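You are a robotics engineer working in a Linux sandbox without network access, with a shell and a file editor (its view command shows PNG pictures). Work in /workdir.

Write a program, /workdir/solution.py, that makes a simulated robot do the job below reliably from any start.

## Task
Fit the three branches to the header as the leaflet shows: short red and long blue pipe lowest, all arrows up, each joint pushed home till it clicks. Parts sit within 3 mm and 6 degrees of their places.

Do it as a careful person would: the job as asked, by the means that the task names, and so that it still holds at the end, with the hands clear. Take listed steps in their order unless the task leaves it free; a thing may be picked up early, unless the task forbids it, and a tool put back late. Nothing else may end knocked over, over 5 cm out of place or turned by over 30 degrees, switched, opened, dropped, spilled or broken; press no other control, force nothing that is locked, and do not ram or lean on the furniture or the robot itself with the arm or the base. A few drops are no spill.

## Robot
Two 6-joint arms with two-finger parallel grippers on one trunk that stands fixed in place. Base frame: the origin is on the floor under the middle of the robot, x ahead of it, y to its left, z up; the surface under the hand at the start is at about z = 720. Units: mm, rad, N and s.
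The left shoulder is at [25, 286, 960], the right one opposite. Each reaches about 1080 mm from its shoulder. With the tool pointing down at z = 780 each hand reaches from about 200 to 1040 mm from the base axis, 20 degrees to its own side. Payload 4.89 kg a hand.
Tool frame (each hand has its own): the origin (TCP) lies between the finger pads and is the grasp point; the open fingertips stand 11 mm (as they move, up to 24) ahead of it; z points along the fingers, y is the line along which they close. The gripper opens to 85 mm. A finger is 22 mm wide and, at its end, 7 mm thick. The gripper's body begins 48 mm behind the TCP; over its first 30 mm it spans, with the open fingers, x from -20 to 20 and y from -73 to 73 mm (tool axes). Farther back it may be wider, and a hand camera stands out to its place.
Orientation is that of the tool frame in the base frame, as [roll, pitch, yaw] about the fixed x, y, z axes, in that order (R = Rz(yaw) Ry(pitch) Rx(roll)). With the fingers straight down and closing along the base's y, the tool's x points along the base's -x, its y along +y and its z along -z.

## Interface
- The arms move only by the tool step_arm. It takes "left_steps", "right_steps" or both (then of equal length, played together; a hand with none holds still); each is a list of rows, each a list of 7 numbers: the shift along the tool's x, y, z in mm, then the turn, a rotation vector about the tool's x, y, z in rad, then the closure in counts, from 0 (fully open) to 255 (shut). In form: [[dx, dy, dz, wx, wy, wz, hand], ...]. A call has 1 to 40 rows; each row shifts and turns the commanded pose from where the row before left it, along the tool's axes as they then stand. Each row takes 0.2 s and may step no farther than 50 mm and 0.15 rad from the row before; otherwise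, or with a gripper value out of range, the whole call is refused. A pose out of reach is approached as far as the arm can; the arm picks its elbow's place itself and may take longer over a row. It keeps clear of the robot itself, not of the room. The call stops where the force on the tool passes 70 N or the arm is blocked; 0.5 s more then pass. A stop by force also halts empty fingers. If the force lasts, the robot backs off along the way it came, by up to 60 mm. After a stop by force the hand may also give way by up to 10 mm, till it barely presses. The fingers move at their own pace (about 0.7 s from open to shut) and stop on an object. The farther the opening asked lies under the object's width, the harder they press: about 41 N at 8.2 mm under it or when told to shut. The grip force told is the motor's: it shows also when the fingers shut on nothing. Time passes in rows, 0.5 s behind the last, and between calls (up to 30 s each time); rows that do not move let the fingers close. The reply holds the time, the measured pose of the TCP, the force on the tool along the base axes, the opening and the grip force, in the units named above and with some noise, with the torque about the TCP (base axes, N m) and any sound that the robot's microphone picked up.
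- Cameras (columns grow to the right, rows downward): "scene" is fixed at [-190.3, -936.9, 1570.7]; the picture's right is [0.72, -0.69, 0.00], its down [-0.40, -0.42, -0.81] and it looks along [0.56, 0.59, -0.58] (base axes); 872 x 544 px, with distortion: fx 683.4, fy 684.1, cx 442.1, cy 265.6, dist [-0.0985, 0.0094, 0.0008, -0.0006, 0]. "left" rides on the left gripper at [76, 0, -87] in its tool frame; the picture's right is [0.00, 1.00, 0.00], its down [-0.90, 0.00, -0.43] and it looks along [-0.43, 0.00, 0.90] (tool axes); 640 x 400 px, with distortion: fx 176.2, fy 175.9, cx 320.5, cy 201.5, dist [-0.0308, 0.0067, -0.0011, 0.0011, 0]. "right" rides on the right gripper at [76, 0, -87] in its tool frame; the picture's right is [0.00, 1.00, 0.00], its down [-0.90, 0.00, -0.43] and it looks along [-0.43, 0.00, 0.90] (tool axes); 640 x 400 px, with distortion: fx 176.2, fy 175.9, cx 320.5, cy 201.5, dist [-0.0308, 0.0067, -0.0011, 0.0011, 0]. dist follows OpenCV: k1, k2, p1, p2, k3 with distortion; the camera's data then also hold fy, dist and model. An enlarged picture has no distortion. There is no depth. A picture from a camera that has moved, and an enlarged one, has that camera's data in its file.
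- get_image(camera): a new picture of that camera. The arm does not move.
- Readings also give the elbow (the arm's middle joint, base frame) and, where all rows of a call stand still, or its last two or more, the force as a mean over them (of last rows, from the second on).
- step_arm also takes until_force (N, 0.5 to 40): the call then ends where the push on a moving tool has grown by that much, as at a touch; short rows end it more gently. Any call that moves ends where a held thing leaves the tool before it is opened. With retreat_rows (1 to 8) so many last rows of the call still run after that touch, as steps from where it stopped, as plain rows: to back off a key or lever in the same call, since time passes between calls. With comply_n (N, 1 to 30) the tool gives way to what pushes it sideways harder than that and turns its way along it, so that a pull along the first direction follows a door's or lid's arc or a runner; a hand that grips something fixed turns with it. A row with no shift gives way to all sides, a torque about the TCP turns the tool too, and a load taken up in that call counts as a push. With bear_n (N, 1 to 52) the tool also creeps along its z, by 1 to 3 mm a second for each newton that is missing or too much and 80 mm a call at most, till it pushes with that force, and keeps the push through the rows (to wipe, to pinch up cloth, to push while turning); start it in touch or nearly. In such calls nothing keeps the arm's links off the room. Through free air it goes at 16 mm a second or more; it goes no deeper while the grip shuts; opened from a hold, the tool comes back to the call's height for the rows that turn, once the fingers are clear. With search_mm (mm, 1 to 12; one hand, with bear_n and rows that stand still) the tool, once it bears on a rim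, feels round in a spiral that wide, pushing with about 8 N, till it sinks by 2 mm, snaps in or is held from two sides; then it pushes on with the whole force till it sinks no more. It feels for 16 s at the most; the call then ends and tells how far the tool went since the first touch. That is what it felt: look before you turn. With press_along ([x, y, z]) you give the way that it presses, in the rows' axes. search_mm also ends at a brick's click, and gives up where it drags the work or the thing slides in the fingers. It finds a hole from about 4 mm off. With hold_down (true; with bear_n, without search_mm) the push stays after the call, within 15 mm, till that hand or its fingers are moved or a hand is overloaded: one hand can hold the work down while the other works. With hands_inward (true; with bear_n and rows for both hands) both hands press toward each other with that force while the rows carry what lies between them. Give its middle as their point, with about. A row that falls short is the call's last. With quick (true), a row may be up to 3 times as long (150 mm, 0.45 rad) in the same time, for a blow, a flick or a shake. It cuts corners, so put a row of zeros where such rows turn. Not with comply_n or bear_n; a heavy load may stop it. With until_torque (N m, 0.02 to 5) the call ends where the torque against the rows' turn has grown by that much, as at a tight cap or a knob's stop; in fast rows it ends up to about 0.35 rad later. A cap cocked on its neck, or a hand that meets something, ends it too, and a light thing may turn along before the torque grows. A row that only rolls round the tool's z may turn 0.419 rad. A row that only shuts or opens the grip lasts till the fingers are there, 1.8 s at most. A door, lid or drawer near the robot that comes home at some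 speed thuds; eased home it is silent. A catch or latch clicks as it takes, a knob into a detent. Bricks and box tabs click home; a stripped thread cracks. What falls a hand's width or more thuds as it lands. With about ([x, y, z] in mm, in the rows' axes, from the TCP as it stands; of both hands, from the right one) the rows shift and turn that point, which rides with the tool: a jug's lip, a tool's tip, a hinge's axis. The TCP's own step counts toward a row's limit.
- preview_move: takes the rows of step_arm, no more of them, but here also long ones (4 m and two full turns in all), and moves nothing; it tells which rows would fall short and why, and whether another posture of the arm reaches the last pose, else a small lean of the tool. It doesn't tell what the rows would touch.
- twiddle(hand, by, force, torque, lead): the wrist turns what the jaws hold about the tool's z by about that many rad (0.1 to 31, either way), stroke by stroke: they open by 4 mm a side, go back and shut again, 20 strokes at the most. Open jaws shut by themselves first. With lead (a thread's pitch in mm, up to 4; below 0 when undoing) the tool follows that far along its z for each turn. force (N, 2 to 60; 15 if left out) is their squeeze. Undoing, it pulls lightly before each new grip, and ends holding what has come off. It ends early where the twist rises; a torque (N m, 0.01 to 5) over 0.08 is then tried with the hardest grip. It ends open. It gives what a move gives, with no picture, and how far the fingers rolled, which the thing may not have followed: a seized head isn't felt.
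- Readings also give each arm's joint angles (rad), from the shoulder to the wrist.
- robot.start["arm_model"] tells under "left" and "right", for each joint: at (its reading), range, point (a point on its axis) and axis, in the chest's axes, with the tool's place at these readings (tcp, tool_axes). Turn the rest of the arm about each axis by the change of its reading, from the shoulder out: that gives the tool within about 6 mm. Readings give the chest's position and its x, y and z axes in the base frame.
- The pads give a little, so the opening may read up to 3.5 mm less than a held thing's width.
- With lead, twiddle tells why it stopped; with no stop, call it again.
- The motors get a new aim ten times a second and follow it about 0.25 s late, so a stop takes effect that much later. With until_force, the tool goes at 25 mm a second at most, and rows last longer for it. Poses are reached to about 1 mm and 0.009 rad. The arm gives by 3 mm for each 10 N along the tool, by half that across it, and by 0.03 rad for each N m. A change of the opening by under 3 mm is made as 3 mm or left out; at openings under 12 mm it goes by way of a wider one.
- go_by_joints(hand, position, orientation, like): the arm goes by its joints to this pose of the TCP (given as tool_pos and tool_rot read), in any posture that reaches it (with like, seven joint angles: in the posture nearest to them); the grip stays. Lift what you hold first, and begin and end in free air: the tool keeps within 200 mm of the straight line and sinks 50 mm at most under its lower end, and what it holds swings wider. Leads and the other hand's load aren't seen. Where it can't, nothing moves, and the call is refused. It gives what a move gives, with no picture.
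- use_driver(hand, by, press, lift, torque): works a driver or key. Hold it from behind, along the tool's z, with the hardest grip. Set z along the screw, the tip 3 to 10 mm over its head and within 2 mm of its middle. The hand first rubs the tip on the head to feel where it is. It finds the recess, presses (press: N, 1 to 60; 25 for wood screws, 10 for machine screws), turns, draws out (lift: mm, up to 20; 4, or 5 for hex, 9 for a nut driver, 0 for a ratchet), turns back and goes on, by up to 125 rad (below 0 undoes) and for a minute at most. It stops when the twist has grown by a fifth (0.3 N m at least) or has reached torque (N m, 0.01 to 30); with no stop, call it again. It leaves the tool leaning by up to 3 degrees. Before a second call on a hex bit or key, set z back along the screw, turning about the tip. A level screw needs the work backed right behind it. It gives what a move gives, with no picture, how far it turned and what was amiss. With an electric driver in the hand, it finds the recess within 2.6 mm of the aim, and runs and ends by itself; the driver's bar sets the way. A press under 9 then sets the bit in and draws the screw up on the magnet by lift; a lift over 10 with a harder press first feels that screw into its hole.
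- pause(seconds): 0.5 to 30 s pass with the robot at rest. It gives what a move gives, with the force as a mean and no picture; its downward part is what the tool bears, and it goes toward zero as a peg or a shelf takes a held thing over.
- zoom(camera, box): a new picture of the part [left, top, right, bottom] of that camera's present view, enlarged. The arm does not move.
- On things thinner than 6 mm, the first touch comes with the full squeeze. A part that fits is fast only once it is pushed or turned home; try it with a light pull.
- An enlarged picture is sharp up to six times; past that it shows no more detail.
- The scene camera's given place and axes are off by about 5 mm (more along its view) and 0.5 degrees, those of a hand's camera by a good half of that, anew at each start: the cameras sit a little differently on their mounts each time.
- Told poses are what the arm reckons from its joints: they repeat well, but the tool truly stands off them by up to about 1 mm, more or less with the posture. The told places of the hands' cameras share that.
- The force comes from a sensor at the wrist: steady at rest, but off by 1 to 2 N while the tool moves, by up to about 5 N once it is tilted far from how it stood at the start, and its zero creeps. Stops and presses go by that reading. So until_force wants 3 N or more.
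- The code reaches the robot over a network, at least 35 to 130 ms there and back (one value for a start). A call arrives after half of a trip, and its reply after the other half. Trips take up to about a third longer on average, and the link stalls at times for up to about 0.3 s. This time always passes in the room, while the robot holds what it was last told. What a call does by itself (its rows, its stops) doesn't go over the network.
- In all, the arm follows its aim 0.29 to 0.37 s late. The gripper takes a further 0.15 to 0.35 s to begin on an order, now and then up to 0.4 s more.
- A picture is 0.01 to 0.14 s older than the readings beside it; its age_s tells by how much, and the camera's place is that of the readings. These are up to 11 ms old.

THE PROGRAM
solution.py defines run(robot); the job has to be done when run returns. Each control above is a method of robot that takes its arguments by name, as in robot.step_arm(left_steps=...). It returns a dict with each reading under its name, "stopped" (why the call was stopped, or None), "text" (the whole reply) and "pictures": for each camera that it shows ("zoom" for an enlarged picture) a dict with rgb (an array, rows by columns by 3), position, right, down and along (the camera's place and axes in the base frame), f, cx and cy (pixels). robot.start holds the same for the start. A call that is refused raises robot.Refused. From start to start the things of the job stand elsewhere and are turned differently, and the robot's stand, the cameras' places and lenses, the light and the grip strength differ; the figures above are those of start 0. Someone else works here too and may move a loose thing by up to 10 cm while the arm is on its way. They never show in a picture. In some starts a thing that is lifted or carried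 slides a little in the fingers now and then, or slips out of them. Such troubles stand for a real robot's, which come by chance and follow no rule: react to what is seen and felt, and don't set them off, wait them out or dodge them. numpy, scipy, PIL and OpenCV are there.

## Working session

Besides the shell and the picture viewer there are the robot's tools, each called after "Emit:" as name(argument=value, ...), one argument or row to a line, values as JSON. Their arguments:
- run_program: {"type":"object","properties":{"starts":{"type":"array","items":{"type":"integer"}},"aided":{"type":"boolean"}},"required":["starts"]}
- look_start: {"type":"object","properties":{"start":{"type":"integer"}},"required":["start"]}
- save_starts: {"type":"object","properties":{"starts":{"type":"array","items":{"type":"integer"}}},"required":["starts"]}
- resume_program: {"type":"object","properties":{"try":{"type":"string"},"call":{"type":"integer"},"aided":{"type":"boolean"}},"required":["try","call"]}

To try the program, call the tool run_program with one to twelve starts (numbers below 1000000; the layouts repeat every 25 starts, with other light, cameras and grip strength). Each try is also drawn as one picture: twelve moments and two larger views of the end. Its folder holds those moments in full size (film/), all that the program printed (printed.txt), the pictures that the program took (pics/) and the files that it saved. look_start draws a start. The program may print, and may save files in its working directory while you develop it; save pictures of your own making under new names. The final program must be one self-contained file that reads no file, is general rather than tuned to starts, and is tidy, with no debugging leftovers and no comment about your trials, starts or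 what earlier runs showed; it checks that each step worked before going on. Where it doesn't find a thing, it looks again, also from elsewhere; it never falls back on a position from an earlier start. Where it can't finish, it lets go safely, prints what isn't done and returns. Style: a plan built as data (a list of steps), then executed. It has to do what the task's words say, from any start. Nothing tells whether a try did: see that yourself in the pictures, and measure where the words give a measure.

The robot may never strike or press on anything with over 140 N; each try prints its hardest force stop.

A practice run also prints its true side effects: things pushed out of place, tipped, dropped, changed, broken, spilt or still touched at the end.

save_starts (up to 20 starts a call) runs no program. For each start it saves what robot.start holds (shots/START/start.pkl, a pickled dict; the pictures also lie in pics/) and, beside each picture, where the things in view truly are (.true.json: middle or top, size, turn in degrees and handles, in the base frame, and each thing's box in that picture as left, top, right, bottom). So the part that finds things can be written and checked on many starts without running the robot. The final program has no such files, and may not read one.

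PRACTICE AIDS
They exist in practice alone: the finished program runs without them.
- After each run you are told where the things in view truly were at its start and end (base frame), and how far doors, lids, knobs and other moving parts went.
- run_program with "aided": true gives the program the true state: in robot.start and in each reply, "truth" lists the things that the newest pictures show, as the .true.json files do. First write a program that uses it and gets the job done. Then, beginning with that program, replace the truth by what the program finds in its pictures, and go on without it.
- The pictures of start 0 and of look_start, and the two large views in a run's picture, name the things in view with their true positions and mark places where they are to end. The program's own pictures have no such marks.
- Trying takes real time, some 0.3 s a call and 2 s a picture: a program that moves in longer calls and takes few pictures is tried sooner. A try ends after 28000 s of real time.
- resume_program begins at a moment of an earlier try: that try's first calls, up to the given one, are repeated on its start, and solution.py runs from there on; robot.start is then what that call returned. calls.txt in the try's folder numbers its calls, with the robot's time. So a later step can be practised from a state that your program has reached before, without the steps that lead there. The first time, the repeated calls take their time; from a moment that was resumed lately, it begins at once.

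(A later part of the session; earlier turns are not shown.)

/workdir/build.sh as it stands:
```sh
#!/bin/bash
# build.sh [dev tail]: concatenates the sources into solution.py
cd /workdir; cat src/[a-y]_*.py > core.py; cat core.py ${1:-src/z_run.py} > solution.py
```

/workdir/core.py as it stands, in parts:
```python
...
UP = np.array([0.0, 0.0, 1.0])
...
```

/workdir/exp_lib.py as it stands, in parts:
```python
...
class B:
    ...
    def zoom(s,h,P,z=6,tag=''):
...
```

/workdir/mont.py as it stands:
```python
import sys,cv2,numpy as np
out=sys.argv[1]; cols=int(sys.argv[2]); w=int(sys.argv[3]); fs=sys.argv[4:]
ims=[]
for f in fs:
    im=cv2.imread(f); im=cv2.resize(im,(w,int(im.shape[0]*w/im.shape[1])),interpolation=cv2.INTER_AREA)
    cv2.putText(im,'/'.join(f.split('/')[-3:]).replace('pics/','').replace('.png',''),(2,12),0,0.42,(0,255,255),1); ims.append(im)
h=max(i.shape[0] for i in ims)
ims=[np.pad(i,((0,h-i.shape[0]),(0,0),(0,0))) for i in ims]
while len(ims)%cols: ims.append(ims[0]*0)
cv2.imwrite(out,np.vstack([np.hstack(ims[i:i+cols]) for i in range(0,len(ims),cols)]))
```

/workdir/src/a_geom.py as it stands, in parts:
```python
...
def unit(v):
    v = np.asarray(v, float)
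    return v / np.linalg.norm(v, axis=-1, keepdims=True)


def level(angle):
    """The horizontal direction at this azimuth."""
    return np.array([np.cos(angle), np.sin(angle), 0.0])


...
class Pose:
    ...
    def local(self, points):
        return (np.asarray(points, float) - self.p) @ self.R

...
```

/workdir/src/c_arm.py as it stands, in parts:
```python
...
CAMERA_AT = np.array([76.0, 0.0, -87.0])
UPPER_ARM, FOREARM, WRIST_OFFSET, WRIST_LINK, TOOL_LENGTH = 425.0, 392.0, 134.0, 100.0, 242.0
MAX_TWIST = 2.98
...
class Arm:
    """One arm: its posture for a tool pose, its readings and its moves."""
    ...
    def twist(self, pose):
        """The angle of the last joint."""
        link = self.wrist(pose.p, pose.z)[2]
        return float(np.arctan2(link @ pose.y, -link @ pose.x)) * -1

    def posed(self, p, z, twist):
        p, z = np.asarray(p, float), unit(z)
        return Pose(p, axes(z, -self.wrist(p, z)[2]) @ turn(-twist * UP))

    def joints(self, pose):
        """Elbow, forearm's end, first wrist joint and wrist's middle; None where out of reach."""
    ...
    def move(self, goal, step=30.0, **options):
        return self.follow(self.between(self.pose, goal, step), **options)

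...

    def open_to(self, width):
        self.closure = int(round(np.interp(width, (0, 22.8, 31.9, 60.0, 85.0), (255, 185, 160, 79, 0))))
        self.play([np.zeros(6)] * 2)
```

```bash
cd /workdir; python3 - <<'E'
s=open('src/c_arm.py').read()
s=s.replace("return float(np.arctan2(link @ pose.y, -link @ pose.x)) * -1","return float(np.arctan2(-link @ pose.y, -link @ pose.x))")
s=s.replace('''    def open_to(''','''    def facing(self, target, z, twist, distance, sight=UP):
        """The pose in which the camera has the target at this distance along the sight (tool axes)."""
        pose = self.posed(target, z, twist)
        for _ in range(4):
            pose = self.posed(target - pose.R @ (CAMERA_AT + distance * unit(sight)), z, twist)
        return pose

    def look(self, target, zoom):
        """An enlarged picture round the target."""
        lens = self.robot.start["pictures"][self.name]
        height, width = lens["rgb"].shape[:2]
        ray = CAMERA_AXES @ (self.pose.local(target) - CAMERA_AT)
        spot = ray[:2] / max(ray[2], 1.0)
        square = min(spot @ spot, 4.0)
        spot = spot * (1 + lens["dist"][0] * square + lens["dist"][1] * square ** 2) * lens["f"]
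        size = np.array([width, height]) / zoom
        corner = np.clip(spot + (lens["cx"], lens["cy"]) - size / 2, 0, (width, height) - size)
        reply = self.robot.zoom(camera=self.name, box=[int(v) for v in np.r_[corner, corner + size]])
        return View(reply["pictures"]["zoom"], self)

    def open_to(''')
s=s.replace("UPPER_ARM, FOREARM","CAMERA_AXES = np.array([[0, 1, 0], [-0.903, 0, -0.43], [-0.43, 0, 0.903]])\nUPPER_ARM, FOREARM",1)
open('src/c_arm.py','w').write(s)
E
mkdir -p dev; cat > dev/collect.py <<'E'
import pickle
class View:
    def __init__(s,pic,arm):
        s.d=dict(pic=pic,name=arm.name,p=arm.pose.p,R=arm.pose.R,width=arm.width)
def run(robot):
    L,Rr=Arm(robot,'left'),Arm(robot,'right'); log=[]
    T={t['name']:t for t in robot.start['truth']}
    def shot(a,P,z,tag):
        log.append((tag,a.look(np.array(P,float),z).d))
    def tr():
        for t in L.reading.get('truth',[])+Rr.reading.get('truth',[]): T.setdefault(t['name'],t)
    def go(a,pose):
        if a.joints(pose) is None: print('unreachable',pose.p); return False
        ok=a.move(pose,45)
        if not ok: print(a.reading['stopped'])
        return ok
    for a in (L,Rr):
        go(a,a.posed((600,a.side*260,1110),-UP,0.2*a.side)); shot(a,a.pose((50,0,0)),1,'over')
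    tr()
    if 'thin grey pipe' not in T: print('no thin')
    B=np.array(T['thin grey pipe']['centre'])-(0,320,0); H=np.array([B[0]-10,B[1],785])
    for a,o in ((L,Rr),(Rr,L)):
        go(o,o.posed((480,o.side*520,1050),-UP,0))
        s=a.side
        AX=CAMERA_AXES[2]
        for z,tw,D,sight in [(-UP,0.5*s,210,UP),(-UP,2.0*s,290,UP),(-UP,-1.1*s,290,UP),
                       (level(0)*.6-UP*.8,0.4*s,230,(-.25,0,1)),(level(-s*1.2)*.7-UP*.7,-0.7*s,260,(-.25,0,1)),(level(-s*.7)*.7-UP*.7,2.6*s,260,(-.25,0,1))]:
            go(a,a.facing(H,z,tw,D,sight)); shot(a,H,2.4,'cal')
        for dx,dy in [(-190,170),(40,170),(40,450),(-190,450)]:
            P=np.array([B[0]+dx+30,B[1]+s*dy,740]); go(a,Pose(P+(76,0,380-87),np.diag([-1,1,-1]))); shot(a,P,2.6,'survey')
        for n,t in sorted(T.items(),key=lambda q:q[1]['centre'][1]):
            if not any(k in n for k in ('pipe','valve','stop')): continue
            left=n.endswith('pipe')
            if left!=(a is L): continue
            P=np.array(t['centre'])
            for d in [(-30,65),(20,-65)]:
                pose=Pose(P+(76+d[0],d[1],215-87),np.diag([-1,1,-1]))
                if pose.p[0]>B[0]+170: pose.p[2]+=30; pose.p[0]-=45
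                go(a,pose); shot(a,P,5,n)
        go(a,Pose(a.pose.p*(1,1,0)+(0,0,1030),a.pose.R))
    pickle.dump(dict(log=log,truth=T,board=B),open('data.pkl','wb'))
E
./build.sh dev/collect.py
```

```text
(no output)
```

Emit:
run_program(
  starts=[25],
  aided=true,
)

```text
start 25: the program ran to its end; ended at 145 s after 96 calls; force stops 0; side effects: none; picture: runs/010_start25/film.png
truly, at the start (base frame, mm): short red pipe middle [775.0, 260.0, 743.0], turned 6.0 degrees; check valve middle [487.0, -147.0, 734.0], turned 144.0 degrees; long red pipe middle [570.0, 134.0, 743.0], turned -113.0 degrees; red stop end middle [475.0, -505.0, 733.0], turned -33.0 degrees; long blue pipe middle [529.0, 250.0, 743.0], turned -26.0 degrees; ball valve middle [627.0, -379.0, 746.0], turned 130.0 degrees; short blue pipe middle [550.0, -65.0, 743.0], turned 36.0 degrees; blue stop end middle [428.0, -295.0, 734.0], turned 19.0 degrees; thick grey pipe middle [532.0, 118.0, 743.0], turned 81.0 degrees; pipe reducer middle [702.0, -380.0, 744.0], turned 23.0 degrees; thin grey pipe middle [648.0, 240.0, 780.0], turned -90.0 degrees; white stop end middle [468.0, -321.0, 730.0], turned -158.0 degrees; header stand middle [638.0, -80.0, 768.0], turned -90.0 degrees; header kit board middle [648.0, -80.0, 737.0], turned -90.0 degrees; air vent middle [610.0, 424.0, 762.0], turned -90.0 degrees; blue thermometer middle [548.0, 424.0, 743.0], turned -90.0 degrees
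truly, at the end (base frame, mm): short red pipe middle [775.0, 260.0, 743.0], turned 6.0 degrees; check valve middle [487.0, -147.0, 734.0], turned 144.0 degrees; long red pipe middle [570.0, 134.0, 743.0], turned -113.0 degrees; red stop end middle [475.0, -505.0, 733.0], turned -33.0 degrees; long blue pipe middle [529.0, 250.0, 743.0], turned -26.0 degrees; ball valve middle [627.0, -379.0, 746.0], turned 130.0 degrees; short blue pipe middle [550.0, -65.0, 743.0], turned 36.0 degrees; blue stop end middle [428.0, -295.0, 734.0], turned 19.0 degrees; thick grey pipe middle [532.0, 118.0, 743.0], turned 81.0 degrees; pipe reducer middle [702.0, -380.0, 744.0], turned 23.0 degrees; thin grey pipe middle [648.0, 240.0, 780.0], turned -90.0 degrees; white stop end middle [468.0, -321.0, 730.0], turned -158.0 degrees; red thermometer middle [548.0, 496.0, 743.0], turned -90.0 degrees; header stand middle [638.0, -80.0, 768.0], turned -90.0 degrees; air vent middle [610.0, 496.0, 762.0], turned -90.0 degrees; blue valve cap middle [533.0, 565.0, 735.0], turned -90.0 degrees
```

```bash
cd /workdir; python3 mont.py v/a.png 4 450 $(ls runs/010*/pics/*zoom.png | head -16)
```

```text
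(no output)
```

View /workdir/v/a.png

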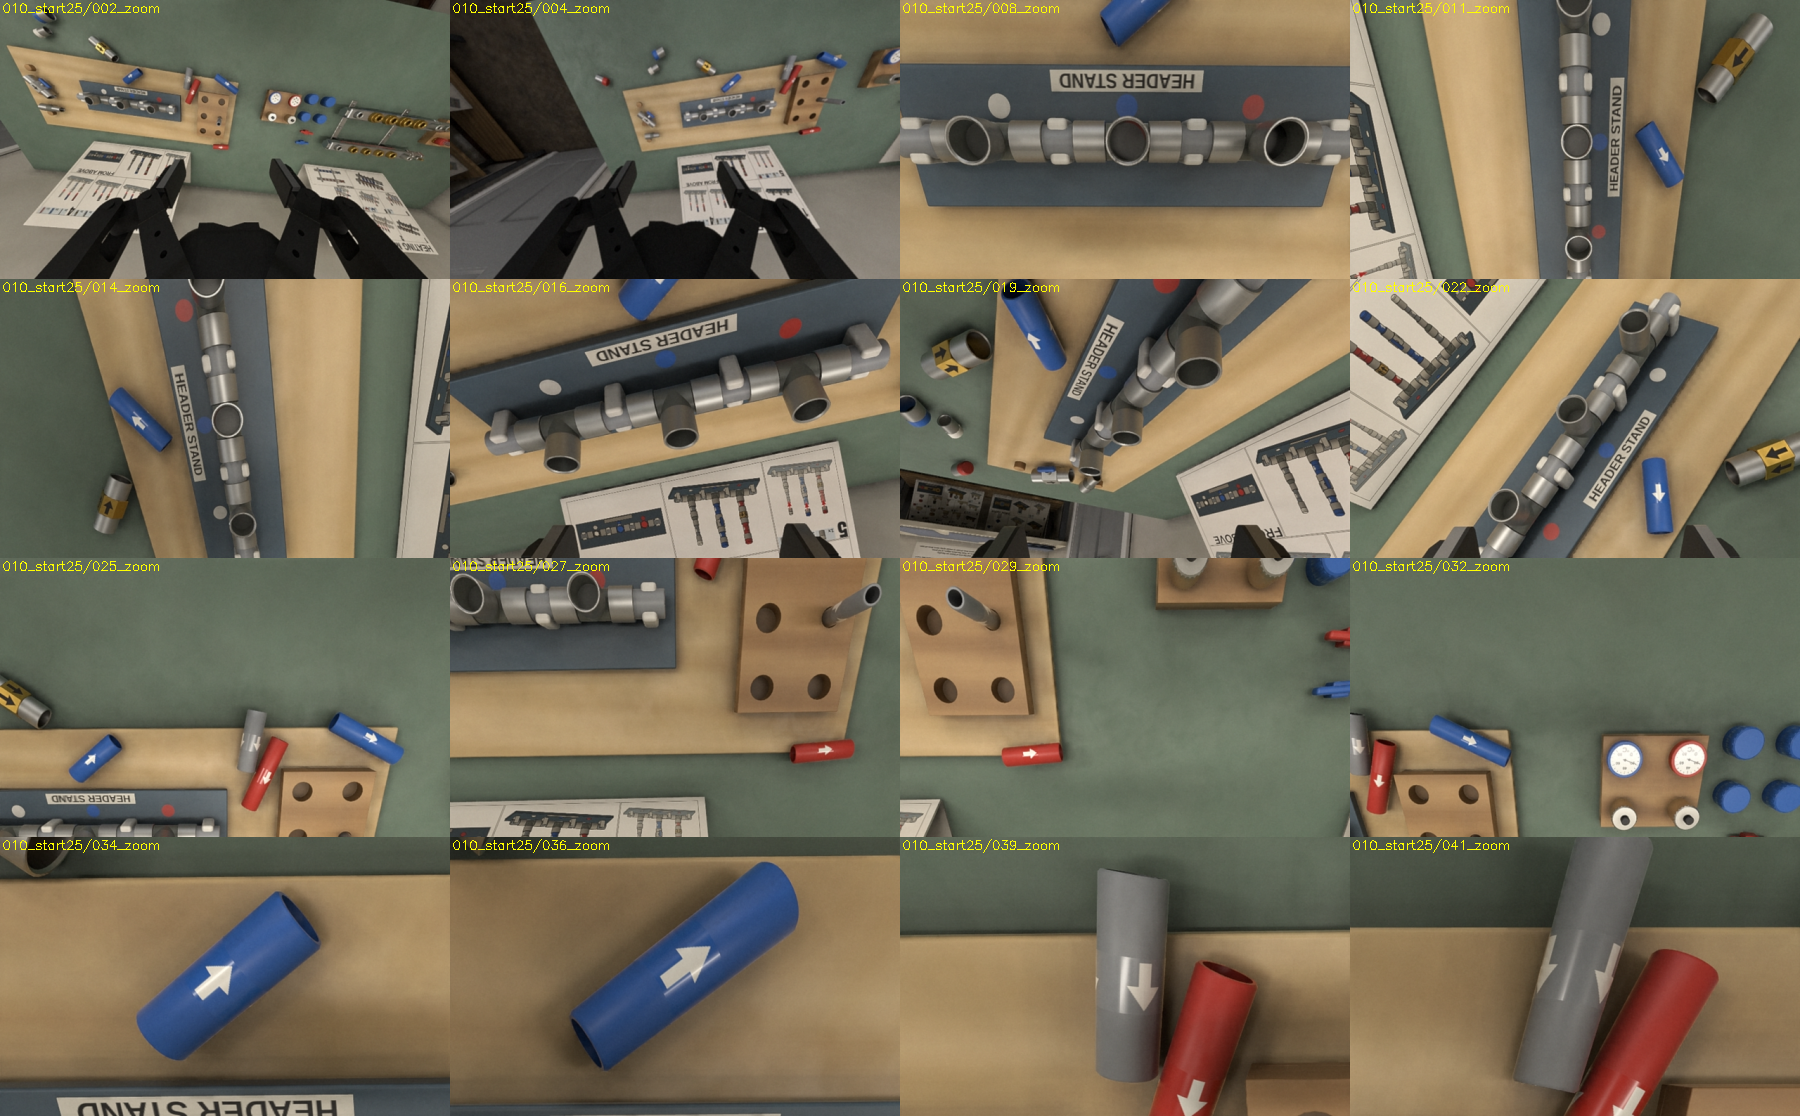

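```bash
cd /workdir; sed -i 's/shot(a,P,5,n)/shot(a,P,4,n)/' dev/collect.py; ./build.sh dev/collect.py
```

```text
(no output)
```

Emit:
run_program(
  starts=[26,27,28,29,30,31,32,33,34,35,36],
  aided=true,
)

```text
start 26: the program ran to its end; ended at 145 s after 96 calls; force stops 0; side effects: none; picture: runs/011_start26/film.png
truly, at the start (base frame, mm): short red pipe middle [712.0, 323.0, 731.0], turned 23.0 degrees; check valve middle [586.0, -324.0, 746.0], turned 176.0 degrees; long red pipe middle [448.0, 53.0, 743.0], turned 162.0 degrees; red stop end middle [792.0, -241.0, 734.0], turned 18.0 degrees; long blue pipe middle [617.0, 474.0, 731.0], turned 79.0 degrees; ball valve middle [522.0, -370.0, 734.0], turned -89.0 degrees; short blue pipe middle [677.0, 276.0, 743.0], turned -164.0 degrees; blue stop end middle [444.0, -63.0, 746.0], turned -137.0 degrees; thick grey pipe middle [530.0, 380.0, 743.0], turned -99.0 degrees; pipe reducer middle [615.0, -432.0, 733.0], turned -100.0 degrees; thin grey pipe middle [548.0, 340.0, 780.0], turned -90.0 degrees; white stop end middle [462.0, -281.0, 742.0], turned 127.0 degrees; header kit board middle [548.0, 20.0, 737.0], turned -90.0 degrees; header stand middle [538.0, 20.0, 768.0], turned -90.0 degrees; air vent middle [510.0, 524.0, 762.0], turned -90.0 degrees; leaflet middle [824.0, -10.0, 853.0], turned -92.0 degrees
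truly, at the end (base frame, mm): short red pipe middle [712.0, 323.0, 731.0], turned 23.0 degrees; check valve middle [586.0, -324.0, 746.0], turned 176.0 degrees; long red pipe middle [448.0, 53.0, 743.0], turned 162.0 degrees; red stop end middle [790.0, -258.0, 733.0], turned -10.0 degrees; long blue pipe middle [617.0, 474.0, 731.0], turned 79.0 degrees; ball valve middle [522.0, -370.0, 734.0], turned -89.0 degrees; short blue pipe middle [677.0, 276.0, 743.0], turned -164.0 degrees; blue stop end middle [444.0, -63.0, 746.0], turned -137.0 degrees; thick grey pipe middle [530.0, 380.0, 743.0], turned -99.0 degrees; pipe reducer middle [615.0, -432.0, 733.0], turned -100.0 degrees; thin grey pipe middle [548.0, 340.0, 780.0], turned -90.0 degrees; white stop end middle [462.0, -281.0, 742.0], turned 127.0 degrees; air vent middle [510.0, 524.0, 762.0], turned -90.0 degrees; air vent middle [510.0, 596.0, 762.0], turned -90.0 degrees; blue thermometer middle [448.0, 524.0, 743.0], turned -90.0 degrees; red thermometer middle [448.0, 596.0, 743.0], turned -90.0 degrees

start 27: the program ran to its end; ended at 149 s after 96 calls; force stops 0; side effects: none; picture: runs/011_start27/film.png
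truly, at the start (base frame, mm): short red pipe middle [647.0, 319.0, 743.0], turned -116.0 degrees; check valve middle [430.0, -193.0, 746.0], turned 167.0 degrees; long red pipe middle [461.0, 145.0, 743.0], turned -161.0 degrees; red stop end middle [389.0, -150.0, 734.0], turned 170.0 degrees; long blue pipe middle [658.0, 197.0, 743.0], turned -175.0 degrees; ball valve middle [394.0, -386.0, 739.0], turned 162.0 degrees; short blue pipe middle [421.0, 54.0, 743.0], turned 0.0 degrees; blue stop end middle [662.0, -467.0, 734.0], turned 126.0 degrees; thick grey pipe middle [451.0, 300.0, 743.0], turned 0.0 degrees; pipe reducer middle [633.0, -295.0, 745.0], turned 123.0 degrees; thin grey pipe middle [548.0, 290.0, 780.0], turned -90.0 degrees; white stop end middle [436.0, -59.0, 742.0], turned -126.0 degrees; header kit board middle [548.0, -30.0, 737.0], turned -90.0 degrees; header stand middle [538.0, -30.0, 768.0], turned -90.0 degrees; leaflet middle [804.0, 42.0, 853.0], turned -91.0 degrees; air vent middle [510.0, 474.0, 762.0], turned -90.0 degrees
truly, at the end (base frame, mm): short red pipe middle [647.0, 319.0, 743.0], turned -116.0 degrees; check valve middle [430.0, -193.0, 746.0], turned 167.0 degrees; long red pipe middle [461.0, 145.0, 743.0], turned -161.0 degrees; red stop end middle [389.0, -150.0, 734.0], turned 170.0 degrees; long blue pipe middle [658.0, 197.0, 743.0], turned -175.0 degrees; ball valve middle [394.0, -386.0, 739.0], turned 162.0 degrees; short blue pipe middle [421.0, 54.0, 743.0], turned 0.0 degrees; blue stop end middle [662.0, -467.0, 734.0], turned 126.0 degrees; thick grey pipe middle [451.0, 300.0, 743.0], turned 0.0 degrees; pipe reducer middle [633.0, -295.0, 745.0], turned 123.0 degrees; thin grey pipe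 middle [548.0, 290.0, 780.0], turned -90.0 degrees; white stop end middle [436.0, -59.0, 742.0], turned -126.0 degrees; air vent middle [510.0, 546.0, 762.0], turned -90.0 degrees; air vent middle [510.0, 474.0, 762.0], turned -90.0 degrees; header stand middle [538.0, -30.0, 768.0], turned -90.0 degrees; red thermometer middle [448.0, 546.0, 743.0], turned -90.0 degrees

start 28: the program ran to its end; ended at 151 s after 96 calls; force stops 0; side effects: none; picture: runs/011_start28/film.png
truly, at the start (base frame, mm): short red pipe middle [763.0, 262.0, 743.0], turned -14.0 degrees; check valve middle [663.0, -328.0, 746.0], turned 177.0 degrees; long red pipe middle [537.0, 203.0, 743.0], turned 3.0 degrees; red stop end middle [468.0, -346.0, 733.0], turned 147.0 degrees; long blue pipe middle [528.0, 317.0, 743.0], turned -53.0 degrees; ball valve middle [794.0, -299.0, 742.0], turned -23.0 degrees; short blue pipe middle [545.0, 82.0, 743.0], turned -44.0 degrees; blue stop end middle [717.0, -423.0, 733.0], turned -102.0 degrees; thick grey pipe middle [592.0, 175.0, 743.0], turned -116.0 degrees; pipe reducer middle [571.0, -277.0, 745.0], turned 33.0 degrees; thin grey pipe middle [648.0, 290.0, 780.0], turned -90.0 degrees; white stop end middle [616.0, -320.0, 742.0], turned 176.0 degrees; header stand middle [638.0, -30.0, 768.0], turned -90.0 degrees; header kit board middle [648.0, -30.0, 737.0], turned -90.0 degrees; leaflet middle [905.0, -7.0, 853.0], turned -92.0 degrees
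truly, at the end (base frame, mm): short red pipe middle [763.0, 262.0, 743.0], turned -14.0 degrees; check valve middle [663.0, -328.0, 746.0], turned 177.0 degrees; long red pipe middle [537.0, 203.0, 743.0], turned 3.0 degrees; red stop end middle [468.0, -346.0, 733.0], turned 147.0 degrees; long blue pipe middle [528.0, 317.0, 743.0], turned -53.0 degrees; ball valve middle [794.0, -299.0, 742.0], turned -23.0 degrees; short blue pipe middle [545.0, 82.0, 743.0], turned -44.0 degrees; blue stop end middle [717.0, -423.0, 733.0], turned -102.0 degrees; thick grey pipe middle [592.0, 175.0, 743.0], turned -116.0 degrees; pipe reducer middle [571.0, -277.0, 745.0], turned 33.0 degrees; thin grey pipe middle [648.0, 290.0, 780.0], turned -90.0 degrees; white stop end middle [616.0, -320.0, 742.0], turned 176.0 degrees; red thermometer middle [548.0, 546.0, 743.0], turned -90.0 degrees; blue thermometer middle [548.0, 474.0, 743.0], turned -90.0 degrees; air vent middle [610.0, 546.0, 762.0], turned -90.0 degrees; air vent middle [610.0, 474.0, 762.0], turned -90.0 degrees

start 29: the program ran to its end; ended at 140 s after 96 calls; force stops 0; side effects: none; picture: runs/011_start29/film.png
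truly, at the start (base frame, mm): short red pipe middle [474.0, 157.0, 743.0], turned -120.0 degrees; check valve middle [440.0, 18.0, 734.0], turned 168.0 degrees; long red pipe middle [481.0, 271.0, 743.0], turned 31.0 degrees; red stop end middle [514.0, -393.0, 734.0], turned 175.0 degrees; long blue pipe middle [720.0, 337.0, 743.0], turned 139.0 degrees; ball valve middle [722.0, -323.0, 746.0], turned -47.0 degrees; short blue pipe middle [715.0, 264.0, 743.0], turned -29.0 degrees; blue stop end middle [475.0, -332.0, 746.0], turned -94.0 degrees; thick grey pipe middle [481.0, 85.0, 743.0], turned 36.0 degrees; pipe reducer middle [591.0, -360.0, 739.0], turned -33.0 degrees; thin grey pipe middle [598.0, 340.0, 780.0], turned -90.0 degrees; white stop end middle [494.0, -122.0, 742.0], turned -14.0 degrees; header kit board middle [598.0, 20.0, 737.0], turned -90.0 degrees; header stand middle [588.0, 20.0, 768.0], turned -90.0 degrees; leaflet middle [854.0, -28.0, 853.0], turned -89.0 degrees; air vent middle [560.0, 524.0, 762.0], turned -90.0 degrees
truly, at the end (base frame, mm): short red pipe middle [474.0, 157.0, 743.0], turned -120.0 degrees; check valve middle [440.0, 18.0, 734.0], turned 168.0 degrees; long red pipe middle [481.0, 271.0, 743.0], turned 31.0 degrees; red stop end middle [514.0, -393.0, 734.0], turned 175.0 degrees; long blue pipe middle [720.0, 337.0, 743.0], turned 139.0 degrees; ball valve middle [722.0, -323.0, 746.0], turned -47.0 degrees; short blue pipe middle [715.0, 264.0, 743.0], turned -29.0 degrees; blue stop end middle [475.0, -332.0, 746.0], turned -94.0 degrees; thick grey pipe middle [481.0, 85.0, 743.0], turned 36.0 degrees; pipe reducer middle [591.0, -360.0, 739.0], turned -33.0 degrees; thin grey pipe middle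 [598.0, 340.0, 780.0], turned -90.0 degrees; white stop end middle [494.0, -122.0, 742.0], turned -14.0 degrees; header stand middle [588.0, 20.0, 768.0], turned -90.0 degrees; air vent middle [560.0, 524.0, 762.0], turned -90.0 degrees; blue thermometer middle [498.0, 524.0, 743.0], turned -90.0 degrees; air vent middle [560.0, 596.0, 762.0], turned -90.0 degrees

start 30: the program ran to its end; ended at 144 s after 96 calls; force stops 0; side effects: none; picture: runs/011_start30/film.png
truly, at the start (base frame, mm): short red pipe middle [450.0, 203.0, 743.0], turned -104.0 degrees; check valve middle [449.0, 50.0, 746.0], turned 179.0 degrees; long red pipe middle [670.0, 393.0, 743.0], turned -30.0 degrees; red stop end middle [674.0, -196.0, 746.0], turned -73.0 degrees; long blue pipe middle [588.0, 512.0, 731.0], turned -90.0 degrees; ball valve middle [606.0, -282.0, 746.0], turned 117.0 degrees; short blue pipe middle [662.0, 337.0, 743.0], turned 143.0 degrees; blue stop end middle [509.0, -180.0, 746.0], turned -15.0 degrees; thick grey pipe middle [435.0, 351.0, 743.0], turned -160.0 degrees; pipe reducer middle [437.0, -255.0, 745.0], turned -86.0 degrees; thin grey pipe middle [548.0, 390.0, 780.0], turned -90.0 degrees; white stop end middle [449.0, -214.0, 742.0], turned -114.0 degrees; leaflet middle [821.0, 96.0, 853.0], turned -87.0 degrees; air vent middle [510.0, 574.0, 762.0], turned -90.0 degrees; header kit board middle [548.0, 70.0, 737.0], turned -90.0 degrees; header stand middle [538.0, 70.0, 768.0], turned -90.0 degrees
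truly, at the end (base frame, mm): short red pipe middle [450.0, 203.0, 743.0], turned -104.0 degrees; check valve middle [449.0, 50.0, 746.0], turned 179.0 degrees; long red pipe middle [670.0, 393.0, 743.0], turned -30.0 degrees; red stop end middle [674.0, -196.0, 746.0], turned -73.0 degrees; long blue pipe middle [588.0, 512.0, 731.0], turned -90.0 degrees; ball valve middle [606.0, -282.0, 746.0], turned 117.0 degrees; short blue pipe middle [662.0, 337.0, 743.0], turned 143.0 degrees; blue stop end middle [509.0, -180.0, 746.0], turned -15.0 degrees; thick grey pipe middle [435.0, 351.0, 743.0], turned -160.0 degrees; pipe reducer middle [437.0, -255.0, 745.0], turned -86.0 degrees; thin grey pipe middle [548.0, 390.0, 780.0], turned -90.0 degrees; white stop end middle [449.0, -214.0, 742.0], turned -114.0 degrees; header stand middle [538.0, 70.0, 768.0], turned -90.0 degrees; air vent middle [510.0, 574.0, 762.0], turned -90.0 degrees; blue thermometer middle [448.0, 574.0, 743.0], turned -90.0 degrees; air vent middle [510.0, 646.0, 762.0], turned -90.0 degrees

start 31: the program ran to its end; ended at 149 s after 96 calls; force stops 0; side effects: none; picture: runs/011_start31/film.png
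truly, at the start (base frame, mm): short red pipe middle [420.0, 79.0, 731.0], turned 54.0 degrees; check valve middle [538.0, -397.0, 746.0], turned -107.0 degrees; long red pipe middle [482.0, 189.0, 743.0], turned 157.0 degrees; red stop end middle [511.0, -158.0, 746.0], turned -93.0 degrees; long blue pipe middle [502.0, 367.0, 731.0], turned 86.0 degrees; ball valve middle [626.0, -367.0, 747.0], turned -86.0 degrees; short blue pipe middle [608.0, 359.0, 738.0], turned 45.0 degrees; blue stop end middle [495.0, -311.0, 746.0], turned -128.0 degrees; thick grey pipe middle [650.0, 338.0, 743.0], turned -97.0 degrees; pipe reducer middle [798.0, -378.0, 733.0], turned -170.0 degrees; thin grey pipe middle [598.0, 290.0, 780.0], turned -90.0 degrees; white stop end middle [556.0, -317.0, 742.0], turned -68.0 degrees; header kit board middle [598.0, -30.0, 737.0], turned -90.0 degrees; air vent middle [560.0, 474.0, 762.0], turned -90.0 degrees; header stand middle [588.0, -30.0, 768.0], turned -90.0 degrees; blue thermometer middle [498.0, 474.0, 743.0], turned -90.0 degrees
truly, at the end (base frame, mm): short red pipe middle [420.0, 79.0, 731.0], turned 54.0 degrees; check valve middle [538.0, -397.0, 746.0], turned -107.0 degrees; long red pipe middle [482.0, 189.0, 743.0], turned 157.0 degrees; red stop end middle [511.0, -158.0, 746.0], turned -93.0 degrees; long blue pipe middle [502.0, 367.0, 731.0], turned 86.0 degrees; ball valve middle [626.0, -367.0, 747.0], turned -86.0 degrees; short blue pipe middle [608.0, 359.0, 738.0], turned 45.0 degrees; blue stop end middle [495.0, -311.0, 746.0], turned -128.0 degrees; thick grey pipe middle [650.0, 338.0, 743.0], turned -97.0 degrees; pipe reducer middle [798.0, -378.0, 733.0], turned -170.0 degrees; thin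 grey pipe middle [598.0, 290.0, 780.0], turned -90.0 degrees; white stop end middle [556.0, -317.0, 742.0], turned -68.0 degrees; air vent middle [560.0, 546.0, 762.0], turned -90.0 degrees; red thermometer middle [498.0, 546.0, 743.0], turned -90.0 degrees; air vent middle [560.0, 474.0, 762.0], turned -90.0 degrees; blue thermometer middle [498.0, 474.0, 743.0], turned -90.0 degrees

start 32: the program ran to its end; ended at 159 s after 96 calls; force stops 0; side effects: none; picture: runs/011_start32/film.png
truly, at the start (base frame, mm): short red pipe middle [704.0, 404.0, 731.0], turned 86.0 degrees; check valve middle [485.0, -196.0, 734.0], turned -139.0 degrees; long red pipe middle [555.0, 381.0, 743.0], turned -91.0 degrees; red stop end middle [522.0, -301.0, 746.0], turned 165.0 degrees; long blue pipe middle [760.0, 416.0, 731.0], turned 74.0 degrees; ball valve middle [554.0, -242.0, 746.0], turned 99.0 degrees; short blue pipe middle [542.0, 111.0, 743.0], turned 68.0 degrees; blue stop end middle [544.0, -108.0, 746.0], turned -32.0 degrees; thick grey pipe middle [432.0, 294.0, 731.0], turned 177.0 degrees; pipe reducer middle [606.0, -427.0, 733.0], turned -36.0 degrees; thin grey pipe middle [648.0, 340.0, 780.0], turned -90.0 degrees; white stop end middle [703.0, -340.0, 742.0], turned -172.0 degrees; header stand middle [638.0, 20.0, 768.0], turned -90.0 degrees; header kit board middle [648.0, 20.0, 737.0], turned -90.0 degrees; air vent middle [610.0, 524.0, 762.0], turned -90.0 degrees; blue thermometer middle [548.0, 524.0, 743.0], turned -90.0 degrees
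truly, at the end (base frame, mm): short red pipe middle [704.0, 404.0, 731.0], turned 86.0 degrees; check valve middle [485.0, -196.0, 734.0], turned -139.0 degrees; long red pipe middle [555.0, 381.0, 743.0], turned -91.0 degrees; red stop end middle [522.0, -301.0, 746.0], turned 165.0 degrees; long blue pipe middle [760.0, 416.0, 731.0], turned 74.0 degrees; ball valve middle [554.0, -242.0, 746.0], turned 99.0 degrees; short blue pipe middle [542.0, 111.0, 743.0], turned 68.0 degrees; blue stop end middle [544.0, -108.0, 746.0], turned -32.0 degrees; thick grey pipe middle [432.0, 294.0, 731.0], turned 177.0 degrees; pipe reducer middle [606.0, -427.0, 733.0], turned -36.0 degrees; thin grey pipe middle [648.0, 340.0, 780.0], turned -90.0 degrees; white stop end middle [703.0, -340.0, 742.0], turned -172.0 degrees; blue thermometer middle [548.0, 524.0, 743.0], turned -90.0 degrees; air vent middle [610.0, 524.0, 762.0], turned -90.0 degrees; red thermometer middle [548.0, 596.0, 743.0], turned -90.0 degrees; air vent middle [610.0, 596.0, 762.0], turned -90.0 degrees

start 33: the program ran to its end; ended at 153 s after 96 calls; force stops 0; side effects: none; picture: runs/011_start33/film.png
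truly, at the start (base frame, mm): short red pipe middle [808.0, 374.0, 731.0], turned 65.0 degrees; check valve middle [821.0, -329.0, 746.0], turned 3.0 degrees; long red pipe middle [606.0, -13.0, 743.0], turned -31.0 degrees; red stop end middle [659.0, -510.0, 734.0], turned -128.0 degrees; long blue pipe middle [821.0, 264.0, 743.0], turned -135.0 degrees; ball valve middle [764.0, -257.0, 746.0], turned -159.0 degrees; short blue pipe middle [608.0, 352.0, 740.0], turned 52.0 degrees; blue stop end middle [532.0, -333.0, 734.0], turned 152.0 degrees; thick grey pipe middle [663.0, 176.0, 743.0], turned -99.0 degrees; pipe reducer middle [790.0, -439.0, 733.0], turned -107.0 degrees; thin grey pipe middle [698.0, 290.0, 780.0], turned -90.0 degrees; white stop end middle [589.0, -165.0, 742.0], turned -64.0 degrees; air vent middle [660.0, 474.0, 762.0], turned -90.0 degrees; blue thermometer middle [598.0, 474.0, 743.0], turned -90.0 degrees; header kit board middle [698.0, -30.0, 737.0], turned -90.0 degrees; header stand middle [688.0, -30.0, 768.0], turned -90.0 degrees
truly, at the end (base frame, mm): short red pipe middle [808.0, 374.0, 731.0], turned 65.0 degrees; check valve middle [821.0, -329.0, 746.0], turned 3.0 degrees; long red pipe middle [606.0, -13.0, 743.0], turned -31.0 degrees; red stop end middle [659.0, -510.0, 734.0], turned -128.0 degrees; long blue pipe middle [821.0, 264.0, 743.0], turned -135.0 degrees; ball valve middle [764.0, -257.0, 746.0], turned -159.0 degrees; short blue pipe middle [608.0, 352.0, 740.0], turned 52.0 degrees; blue stop end middle [532.0, -333.0, 734.0], turned 152.0 degrees; thick grey pipe middle [663.0, 176.0, 743.0], turned -99.0 degrees; pipe reducer middle [790.0, -439.0, 733.0], turned -107.0 degrees; thin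 grey pipe middle [698.0, 290.0, 780.0], turned -90.0 degrees; white stop end middle [589.0, -165.0, 742.0], turned -64.0 degrees; red thermometer middle [598.0, 546.0, 743.0], turned -90.0 degrees; blue thermometer middle [598.0, 474.0, 743.0], turned -90.0 degrees; air vent middle [660.0, 546.0, 762.0], turned -90.0 degrees; header stand middle [688.0, -30.0, 768.0], turned -90.0 degrees

start 34: the program ran to its end; ended at 152 s after 96 calls; force stops 0; side effects: none; picture: runs/011_start34/film.png
truly, at the start (base frame, mm): short red pipe middle [748.0, 279.0, 738.0], turned -68.0 degrees; check valve middle [624.0, -350.0, 734.0], turned 70.0 degrees; long red pipe middle [376.0, 446.0, 731.0], turned -177.0 degrees; red stop end middle [557.0, -166.0, 746.0], turned 158.0 degrees; long blue pipe middle [716.0, 344.0, 743.0], turned 146.0 degrees; ball valve middle [716.0, -267.0, 746.0], turned 112.0 degrees; short blue pipe middle [484.0, 181.0, 743.0], turned -44.0 degrees; blue stop end middle [469.0, -18.0, 746.0], turned -43.0 degrees; thick grey pipe middle [488.0, 293.0, 743.0], turned 6.0 degrees; pipe reducer middle [741.0, -183.0, 739.0], turned 59.0 degrees; thin grey pipe middle [598.0, 390.0, 780.0], turned -90.0 degrees; white stop end middle [483.0, -106.0, 742.0], turned 56.0 degrees; header stand middle [588.0, 70.0, 768.0], turned -90.0 degrees; header kit board middle [598.0, 70.0, 737.0], turned -90.0 degrees; air vent middle [560.0, 574.0, 762.0], turned -90.0 degrees; blue thermometer middle [498.0, 574.0, 743.0], turned -90.0 degrees
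truly, at the end (base frame, mm): short red pipe middle [748.0, 279.0, 738.0], turned -68.0 degrees; check valve middle [624.0, -350.0, 734.0], turned 70.0 degrees; long red pipe middle [376.0, 446.0, 731.0], turned -177.0 degrees; red stop end middle [557.0, -166.0, 746.0], turned 158.0 degrees; long blue pipe middle [716.0, 344.0, 743.0], turned 146.0 degrees; ball valve middle [716.0, -267.0, 746.0], turned 112.0 degrees; short blue pipe middle [484.0, 181.0, 743.0], turned -44.0 degrees; blue stop end middle [469.0, -18.0, 746.0], turned -43.0 degrees; thick grey pipe middle [488.0, 293.0, 743.0], turned 6.0 degrees; pipe reducer middle [741.0, -183.0, 739.0], turned 59.0 degrees; thin grey pipe middle [598.0, 390.0, 780.0], turned -90.0 degrees; white stop end middle [483.0, -106.0, 742.0], turned 56.0 degrees; air vent middle [560.0, 574.0, 762.0], turned -90.0 degrees; blue thermometer middle [498.0, 574.0, 743.0], turned -90.0 degrees; header stand middle [588.0, 70.0, 768.0], turned -90.0 degrees; air vent middle [560.0, 646.0, 762.0], turned -90.0 degrees

start 35: the program ran to its end; ended at 150 s after 96 calls; force stops 0; side effects: none; picture: runs/011_start35/film.png
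truly, at the start (base frame, mm): short red pipe middle [770.0, 460.0, 731.0], turned -118.0 degrees; check valve middle [825.0, -337.0, 734.0], turned 26.0 degrees; long red pipe middle [563.0, 129.0, 743.0], turned -7.0 degrees; red stop end middle [690.0, -443.0, 738.0], turned -74.0 degrees; long blue pipe middle [520.0, 64.0, 743.0], turned 172.0 degrees; ball valve middle [527.0, -398.0, 746.0], turned -113.0 degrees; short blue pipe middle [697.0, 389.0, 731.0], turned -111.0 degrees; blue stop end middle [666.0, -277.0, 746.0], turned -113.0 degrees; thick grey pipe middle [539.0, 228.0, 743.0], turned 159.0 degrees; pipe reducer middle [745.0, -271.0, 745.0], turned -154.0 degrees; thin grey pipe middle [648.0, 290.0, 780.0], turned -90.0 degrees; white stop end middle [551.0, -116.0, 742.0], turned -115.0 degrees; air vent middle [610.0, 474.0, 762.0], turned -90.0 degrees; blue thermometer middle [548.0, 474.0, 743.0], turned -90.0 degrees; header kit board middle [648.0, -30.0, 737.0], turned -90.0 degrees; header stand middle [638.0, -30.0, 768.0], turned -90.0 degrees
truly, at the end (base frame, mm): short red pipe middle [770.0, 460.0, 731.0], turned -118.0 degrees; check valve middle [825.0, -337.0, 734.0], turned 26.0 degrees; long red pipe middle [563.0, 129.0, 743.0], turned -7.0 degrees; red stop end middle [690.0, -443.0, 738.0], turned -74.0 degrees; long blue pipe middle [520.0, 64.0, 743.0], turned 172.0 degrees; ball valve middle [527.0, -398.0, 746.0], turned -113.0 degrees; short blue pipe middle [697.0, 389.0, 731.0], turned -111.0 degrees; blue stop end middle [666.0, -277.0, 746.0], turned -113.0 degrees; thick grey pipe middle [539.0, 228.0, 743.0], turned 159.0 degrees; pipe reducer middle [745.0, -271.0, 745.0], turned -154.0 degrees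; thin grey pipe middle [648.0, 290.0, 780.0], turned -90.0 degrees; white stop end middle [551.0, -116.0, 742.0], turned -115.0 degrees; red thermometer middle [548.0, 546.0, 743.0], turned -90.0 degrees; blue thermometer middle [548.0, 474.0, 743.0], turned -90.0 degrees; air vent middle [610.0, 546.0, 762.0], turned -90.0 degrees; header stand middle [638.0, -30.0, 768.0], turned -90.0 degrees

start 36: the program ran to its end; ended at 154 s after 96 calls; force stops 0; side effects: none; picture: runs/011_start36/film.png
truly, at the start (base frame, mm): short red pipe middle [533.0, 323.0, 743.0], turned -38.0 degrees; check valve middle [546.0, -333.0, 734.0], turned -94.0 degrees; long red pipe middle [522.0, 408.0, 743.0], turned -161.0 degrees; red stop end middle [534.0, 55.0, 746.0], turned -90.0 degrees; long blue pipe middle [763.0, 377.0, 743.0], turned -22.0 degrees; ball valve middle [494.0, -75.0, 739.0], turned 160.0 degrees; short blue pipe middle [545.0, 276.0, 743.0], turned -23.0 degrees; blue stop end middle [594.0, -149.0, 746.0], turned 131.0 degrees; thick grey pipe middle [657.0, 528.0, 731.0], turned 69.0 degrees; pipe reducer middle [767.0, -229.0, 745.0], turned -54.0 degrees; thin grey pipe middle [648.0, 390.0, 780.0], turned -90.0 degrees; white stop end middle [612.0, -214.0, 742.0], turned -89.0 degrees; air vent middle [610.0, 574.0, 762.0], turned -90.0 degrees; header stand middle [638.0, 70.0, 768.0], turned -90.0 degrees; blue thermometer middle [548.0, 574.0, 743.0], turned -90.0 degrees; air vent middle [610.0, 646.0, 762.0], turned -90.0 degrees
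truly, at the end (base frame, mm): short red pipe middle [533.0, 323.0, 743.0], turned -38.0 degrees; check valve middle [546.0, -333.0, 734.0], turned -94.0 degrees; long red pipe middle [522.0, 408.0, 743.0], turned -161.0 degrees; red stop end middle [534.0, 55.0, 746.0], turned -90.0 degrees; long blue pipe middle [763.0, 377.0, 743.0], turned -22.0 degrees; ball valve middle [494.0, -75.0, 739.0], turned 160.0 degrees; short blue pipe middle [545.0, 276.0, 743.0], turned -23.0 degrees; blue stop end middle [594.0, -149.0, 746.0], turned 131.0 degrees; thick grey pipe middle [657.0, 528.0, 731.0], turned 69.0 degrees; pipe reducer middle [767.0, -229.0, 745.0], turned -54.0 degrees; thin grey pipe middle [648.0, 390.0, 780.0], turned -90.0 degrees; white stop end middle [612.0, -214.0, 742.0], turned -89.0 degrees; header stand middle [638.0, 70.0, 768.0], turned -90.0 degrees; blue thermometer middle [548.0, 574.0, 743.0], turned -90.0 degrees; air vent middle [610.0, 574.0, 762.0], turned -90.0 degrees; header kit board middle [648.0, 70.0, 737.0], turned -90.0 degrees
```

```bash
cd /workdir
cat > dev/colstat.py <<'E'
import pickle,glob,numpy as np
np.set_printoptions(precision=2,suppress=True,linewidth=200)
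def proj(p,P):
    d=np.array(P)-p['position']; z=d@p['along']; return np.array([d@p['right']/z*p['f']+p['cx'],d@p['down']/z*p['f']+p['cy']])
def samp(p,P,k=3):
    u,v=proj(p,P).astype(int); h,w=p['rgb'].shape[:2]
    if k<u<w-k and k<v<h-k: return np.median(p['rgb'][v-k:v+k+1,u-k:u+k+1].reshape(-1,3),0)
def ch(c): c=np.array(c,float); return np.array([np.log(c[0]/c[1]),np.log(c[2]/c[1])])
for f in sorted(glob.glob('runs/01[01]*/data.pkl')):
    D=pickle.load(open(f,'rb')); B=D['board']*[1,1,0]
    for h in ('left','right'):
        out={}
        for n,P in dict(mat=(-200,0,720),wood=(90,0,732),stand=(25,50,742),wdot=(-32,-95,742),rdot=(-32,95,742),bdot=(-32,0,742),rack=(30,290,754)).items():
            c=[samp(d['pic'],B+P,2) for t,d in D['log'] if d['name']==h and t in('survey','cal')]
            c=[x for x in c if x is not None]
            if c: out[n]=np.median([ch(x) for x in c],0),np.median(c,0)[1]
        w=out['wood'][0]
        print(f[9:16],h[0],'wood',w,int(out['wood'][1]),' '.join(f"{n}{v[0]-w}{int(v[1])}" for n,v in out.items() if n!='wood'))
E
python3 dev/colstat.py
```

```text
start25 l wood [ 0.17 -0.31] 164 mat[-0.26  0.14]98 stand[-0.22  0.33]91 wdot[-0.12  0.22]153 rdot[0.47 0.21]72 bdot[-0.46  0.74]73 rack[ 0.07 -0.04]131
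start25 r wood [ 0.16 -0.26] 176 mat[-0.27  0.14]111 stand[-0.22  0.31]101 wdot[-0.12  0.22]181 rdot[0.5  0.19]78 bdot[-0.41  0.68]95 rack[ 0.08 -0.11]132
start26 l wood [ 0.2  -0.31] 202 mat[-0.27  0.13]137 stand[-0.22  0.31]114 wdot[-0.12  0.22]199 rdot[0.54 0.18]93 bdot[-0.45  0.72]102 rack[ 0.06 -0.05]157
start26 r wood [ 0.15 -0.27] 196 mat[-0.25  0.14]143 stand[-0.2   0.29]112 wdot[-0.12  0.22]194 rdot[0.38 0.23]95 bdot[-0.36  0.66]111 rack[ 0.1  -0.11]147
start27 l wood [ 0.12 -0.26] 173 mat[-0.27  0.15]110 stand[-0.23  0.31]115 wdot[-0.13  0.22]157 rdot[0.5  0.21]79 bdot[-0.49  0.73]83 rack[ 0.06 -0.03]138
start27 r wood [ 0.16 -0.29] 174 mat[-0.26  0.12]114 stand[-0.21  0.3 ]113 wdot[-0.12  0.22]178 rdot[0.57 0.18]79 bdot[-0.37  0.65]96 rack[ 0.09 -0.1 ]141
start28 l wood [ 0.13 -0.26] 217 mat[-0.18  0.13]141 stand[-0.15  0.3 ]118 wdot[-0.05  0.21]203 rdot[0.54 0.19]85 bdot[-0.35  0.68]108 rack[ 0.13 -0.03]167
start28 r wood [ 0.13 -0.22] 200 mat[-0.25  0.13]132 stand[-0.2   0.31]118 wdot[-0.11  0.21]203 rdot[0.58 0.19]90 bdot[-0.37  0.66]104 rack[ 0.1  -0.09]167
start29 l wood [ 0.11 -0.26] 174 mat[-0.27  0.16]107 stand[-0.23  0.33]93 wdot[-0.12  0.23]170 rdot[0.51 0.21]80 bdot[-0.46  0.73]87 rack[ 0.07 -0.02]135
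start29 r wood [ 0.14 -0.28] 161 mat[-0.26  0.14]96 stand[-0.22  0.3 ]92 wdot[-0.12  0.21]154 rdot[0.53 0.18]68 bdot[-0.39  0.67]80 rack[ 0.08 -0.11]130
start30 l wood [ 0.12 -0.21] 160 mat[-0.28  0.14]103 stand[-0.23  0.32]105 wdot[-0.12  0.22]159 rdot[0.51 0.2 ]63 bdot[-0.45  0.72]81 rack[ 0.08 -0.02]128
start30 r wood [ 0.13 -0.21] 166 mat[-0.27  0.14]99 stand[-0.21  0.31]97 wdot[-0.12  0.21]154 rdot[0.61 0.2 ]70 bdot[-0.4   0.66]85 rack[ 0.09 -0.09]142
start31 l wood [ 0.11 -0.21] 164 mat[-0.27  0.14]106 stand[-0.24  0.32]93 wdot[-0.12  0.21]156 rdot[0.56 0.22]71 bdot[-0.48  0.73]81 rack[ 0.07 -0.02]123
start31 r wood [ 0.13 -0.2 ] 171 mat[-0.27  0.14]118 stand[-0.24  0.32]97 wdot[-0.12  0.2 ]181 rdot[0.48 0.21]77 bdot[-0.42  0.67]93 rack[ 0.07 -0.09]143
start32 l wood [ 0.12 -0.19] 152 mat[-0.27  0.14]84 stand[-0.22  0.34]80 wdot[-0.13  0.23]133 rdot[0.61 0.22]60 bdot[-0.45  0.71]70 rack[ 0.1  -0.01]102
start32 r wood [ 0.15 -0.24] 146 mat[-0.27  0.13]93 stand[-0.23  0.32]82 wdot[-0.12  0.22]143 rdot[0.62 0.21]61 bdot[-0.42  0.71]70 rack[ 0.1  -0.09]117
start33 l wood [ 0.12 -0.25] 144 mat[-0.27  0.16]83 stand[-0.23  0.34]74 wdot[-0.13  0.23]145 rdot[0.52 0.23]66 bdot[-0.47  0.75]70 rack[ 0.09 -0.02]110
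start33 r wood [ 0.1  -0.21] 162 mat[-0.27  0.14]105 stand[-0.23  0.32]93 wdot[-0.13  0.21]170 rdot[0.47 0.21]73 bdot[-0.42  0.68]83 rack[ 0.09 -0.09]133
start34 l wood [ 0.16 -0.32] 139 mat[-0.27  0.17]86 stand[-0.22  0.34]74 wdot[-0.13  0.24]135 rdot[0.54 0.21]64 bdot[-0.47  0.76]68 rack[ 0.08 -0.02]107
start34 r wood [ 0.14 -0.26] 166 mat[-0.27  0.13]105 stand[-0.22  0.3 ]98 wdot[-0.12  0.22]174 rdot[0.5 0.2]81 bdot[-0.39  0.68]84 rack[ 0.08 -0.1 ]133
start35 l wood [ 0.18 -0.27] 152 mat[-0.26  0.16]88 stand[-0.21  0.33]79 wdot[-0.12  0.24]149 rdot[0.54 0.22]61 bdot[-0.44  0.72]69 rack[ 0.07 -0.02]121
start35 r wood [ 0.16 -0.25] 163 mat[-0.26  0.14]106 stand[-0.21  0.31]95 wdot[-0.12  0.21]160 rdot[0.56 0.19]70 bdot[-0.4   0.66]81 rack[ 0.11 -0.08]125
start36 l wood [ 0.17 -0.29] 167 mat[-0.27  0.16]102 stand[-0.21  0.33]93 wdot[-0.13  0.23]163 rdot[0.47 0.22]81 bdot[-0.43  0.72]90 rack[ 0.06 -0.03]136
start36 r wood [ 0.14 -0.25] 175 mat[-0.27  0.14]114 stand[-0.21  0.3 ]101 wdot[-0.13  0.21]163 rdot[0.55 0.19]78 bdot[-0.39  0.66]92 rack[ 0.08 -0.1 ]146
```

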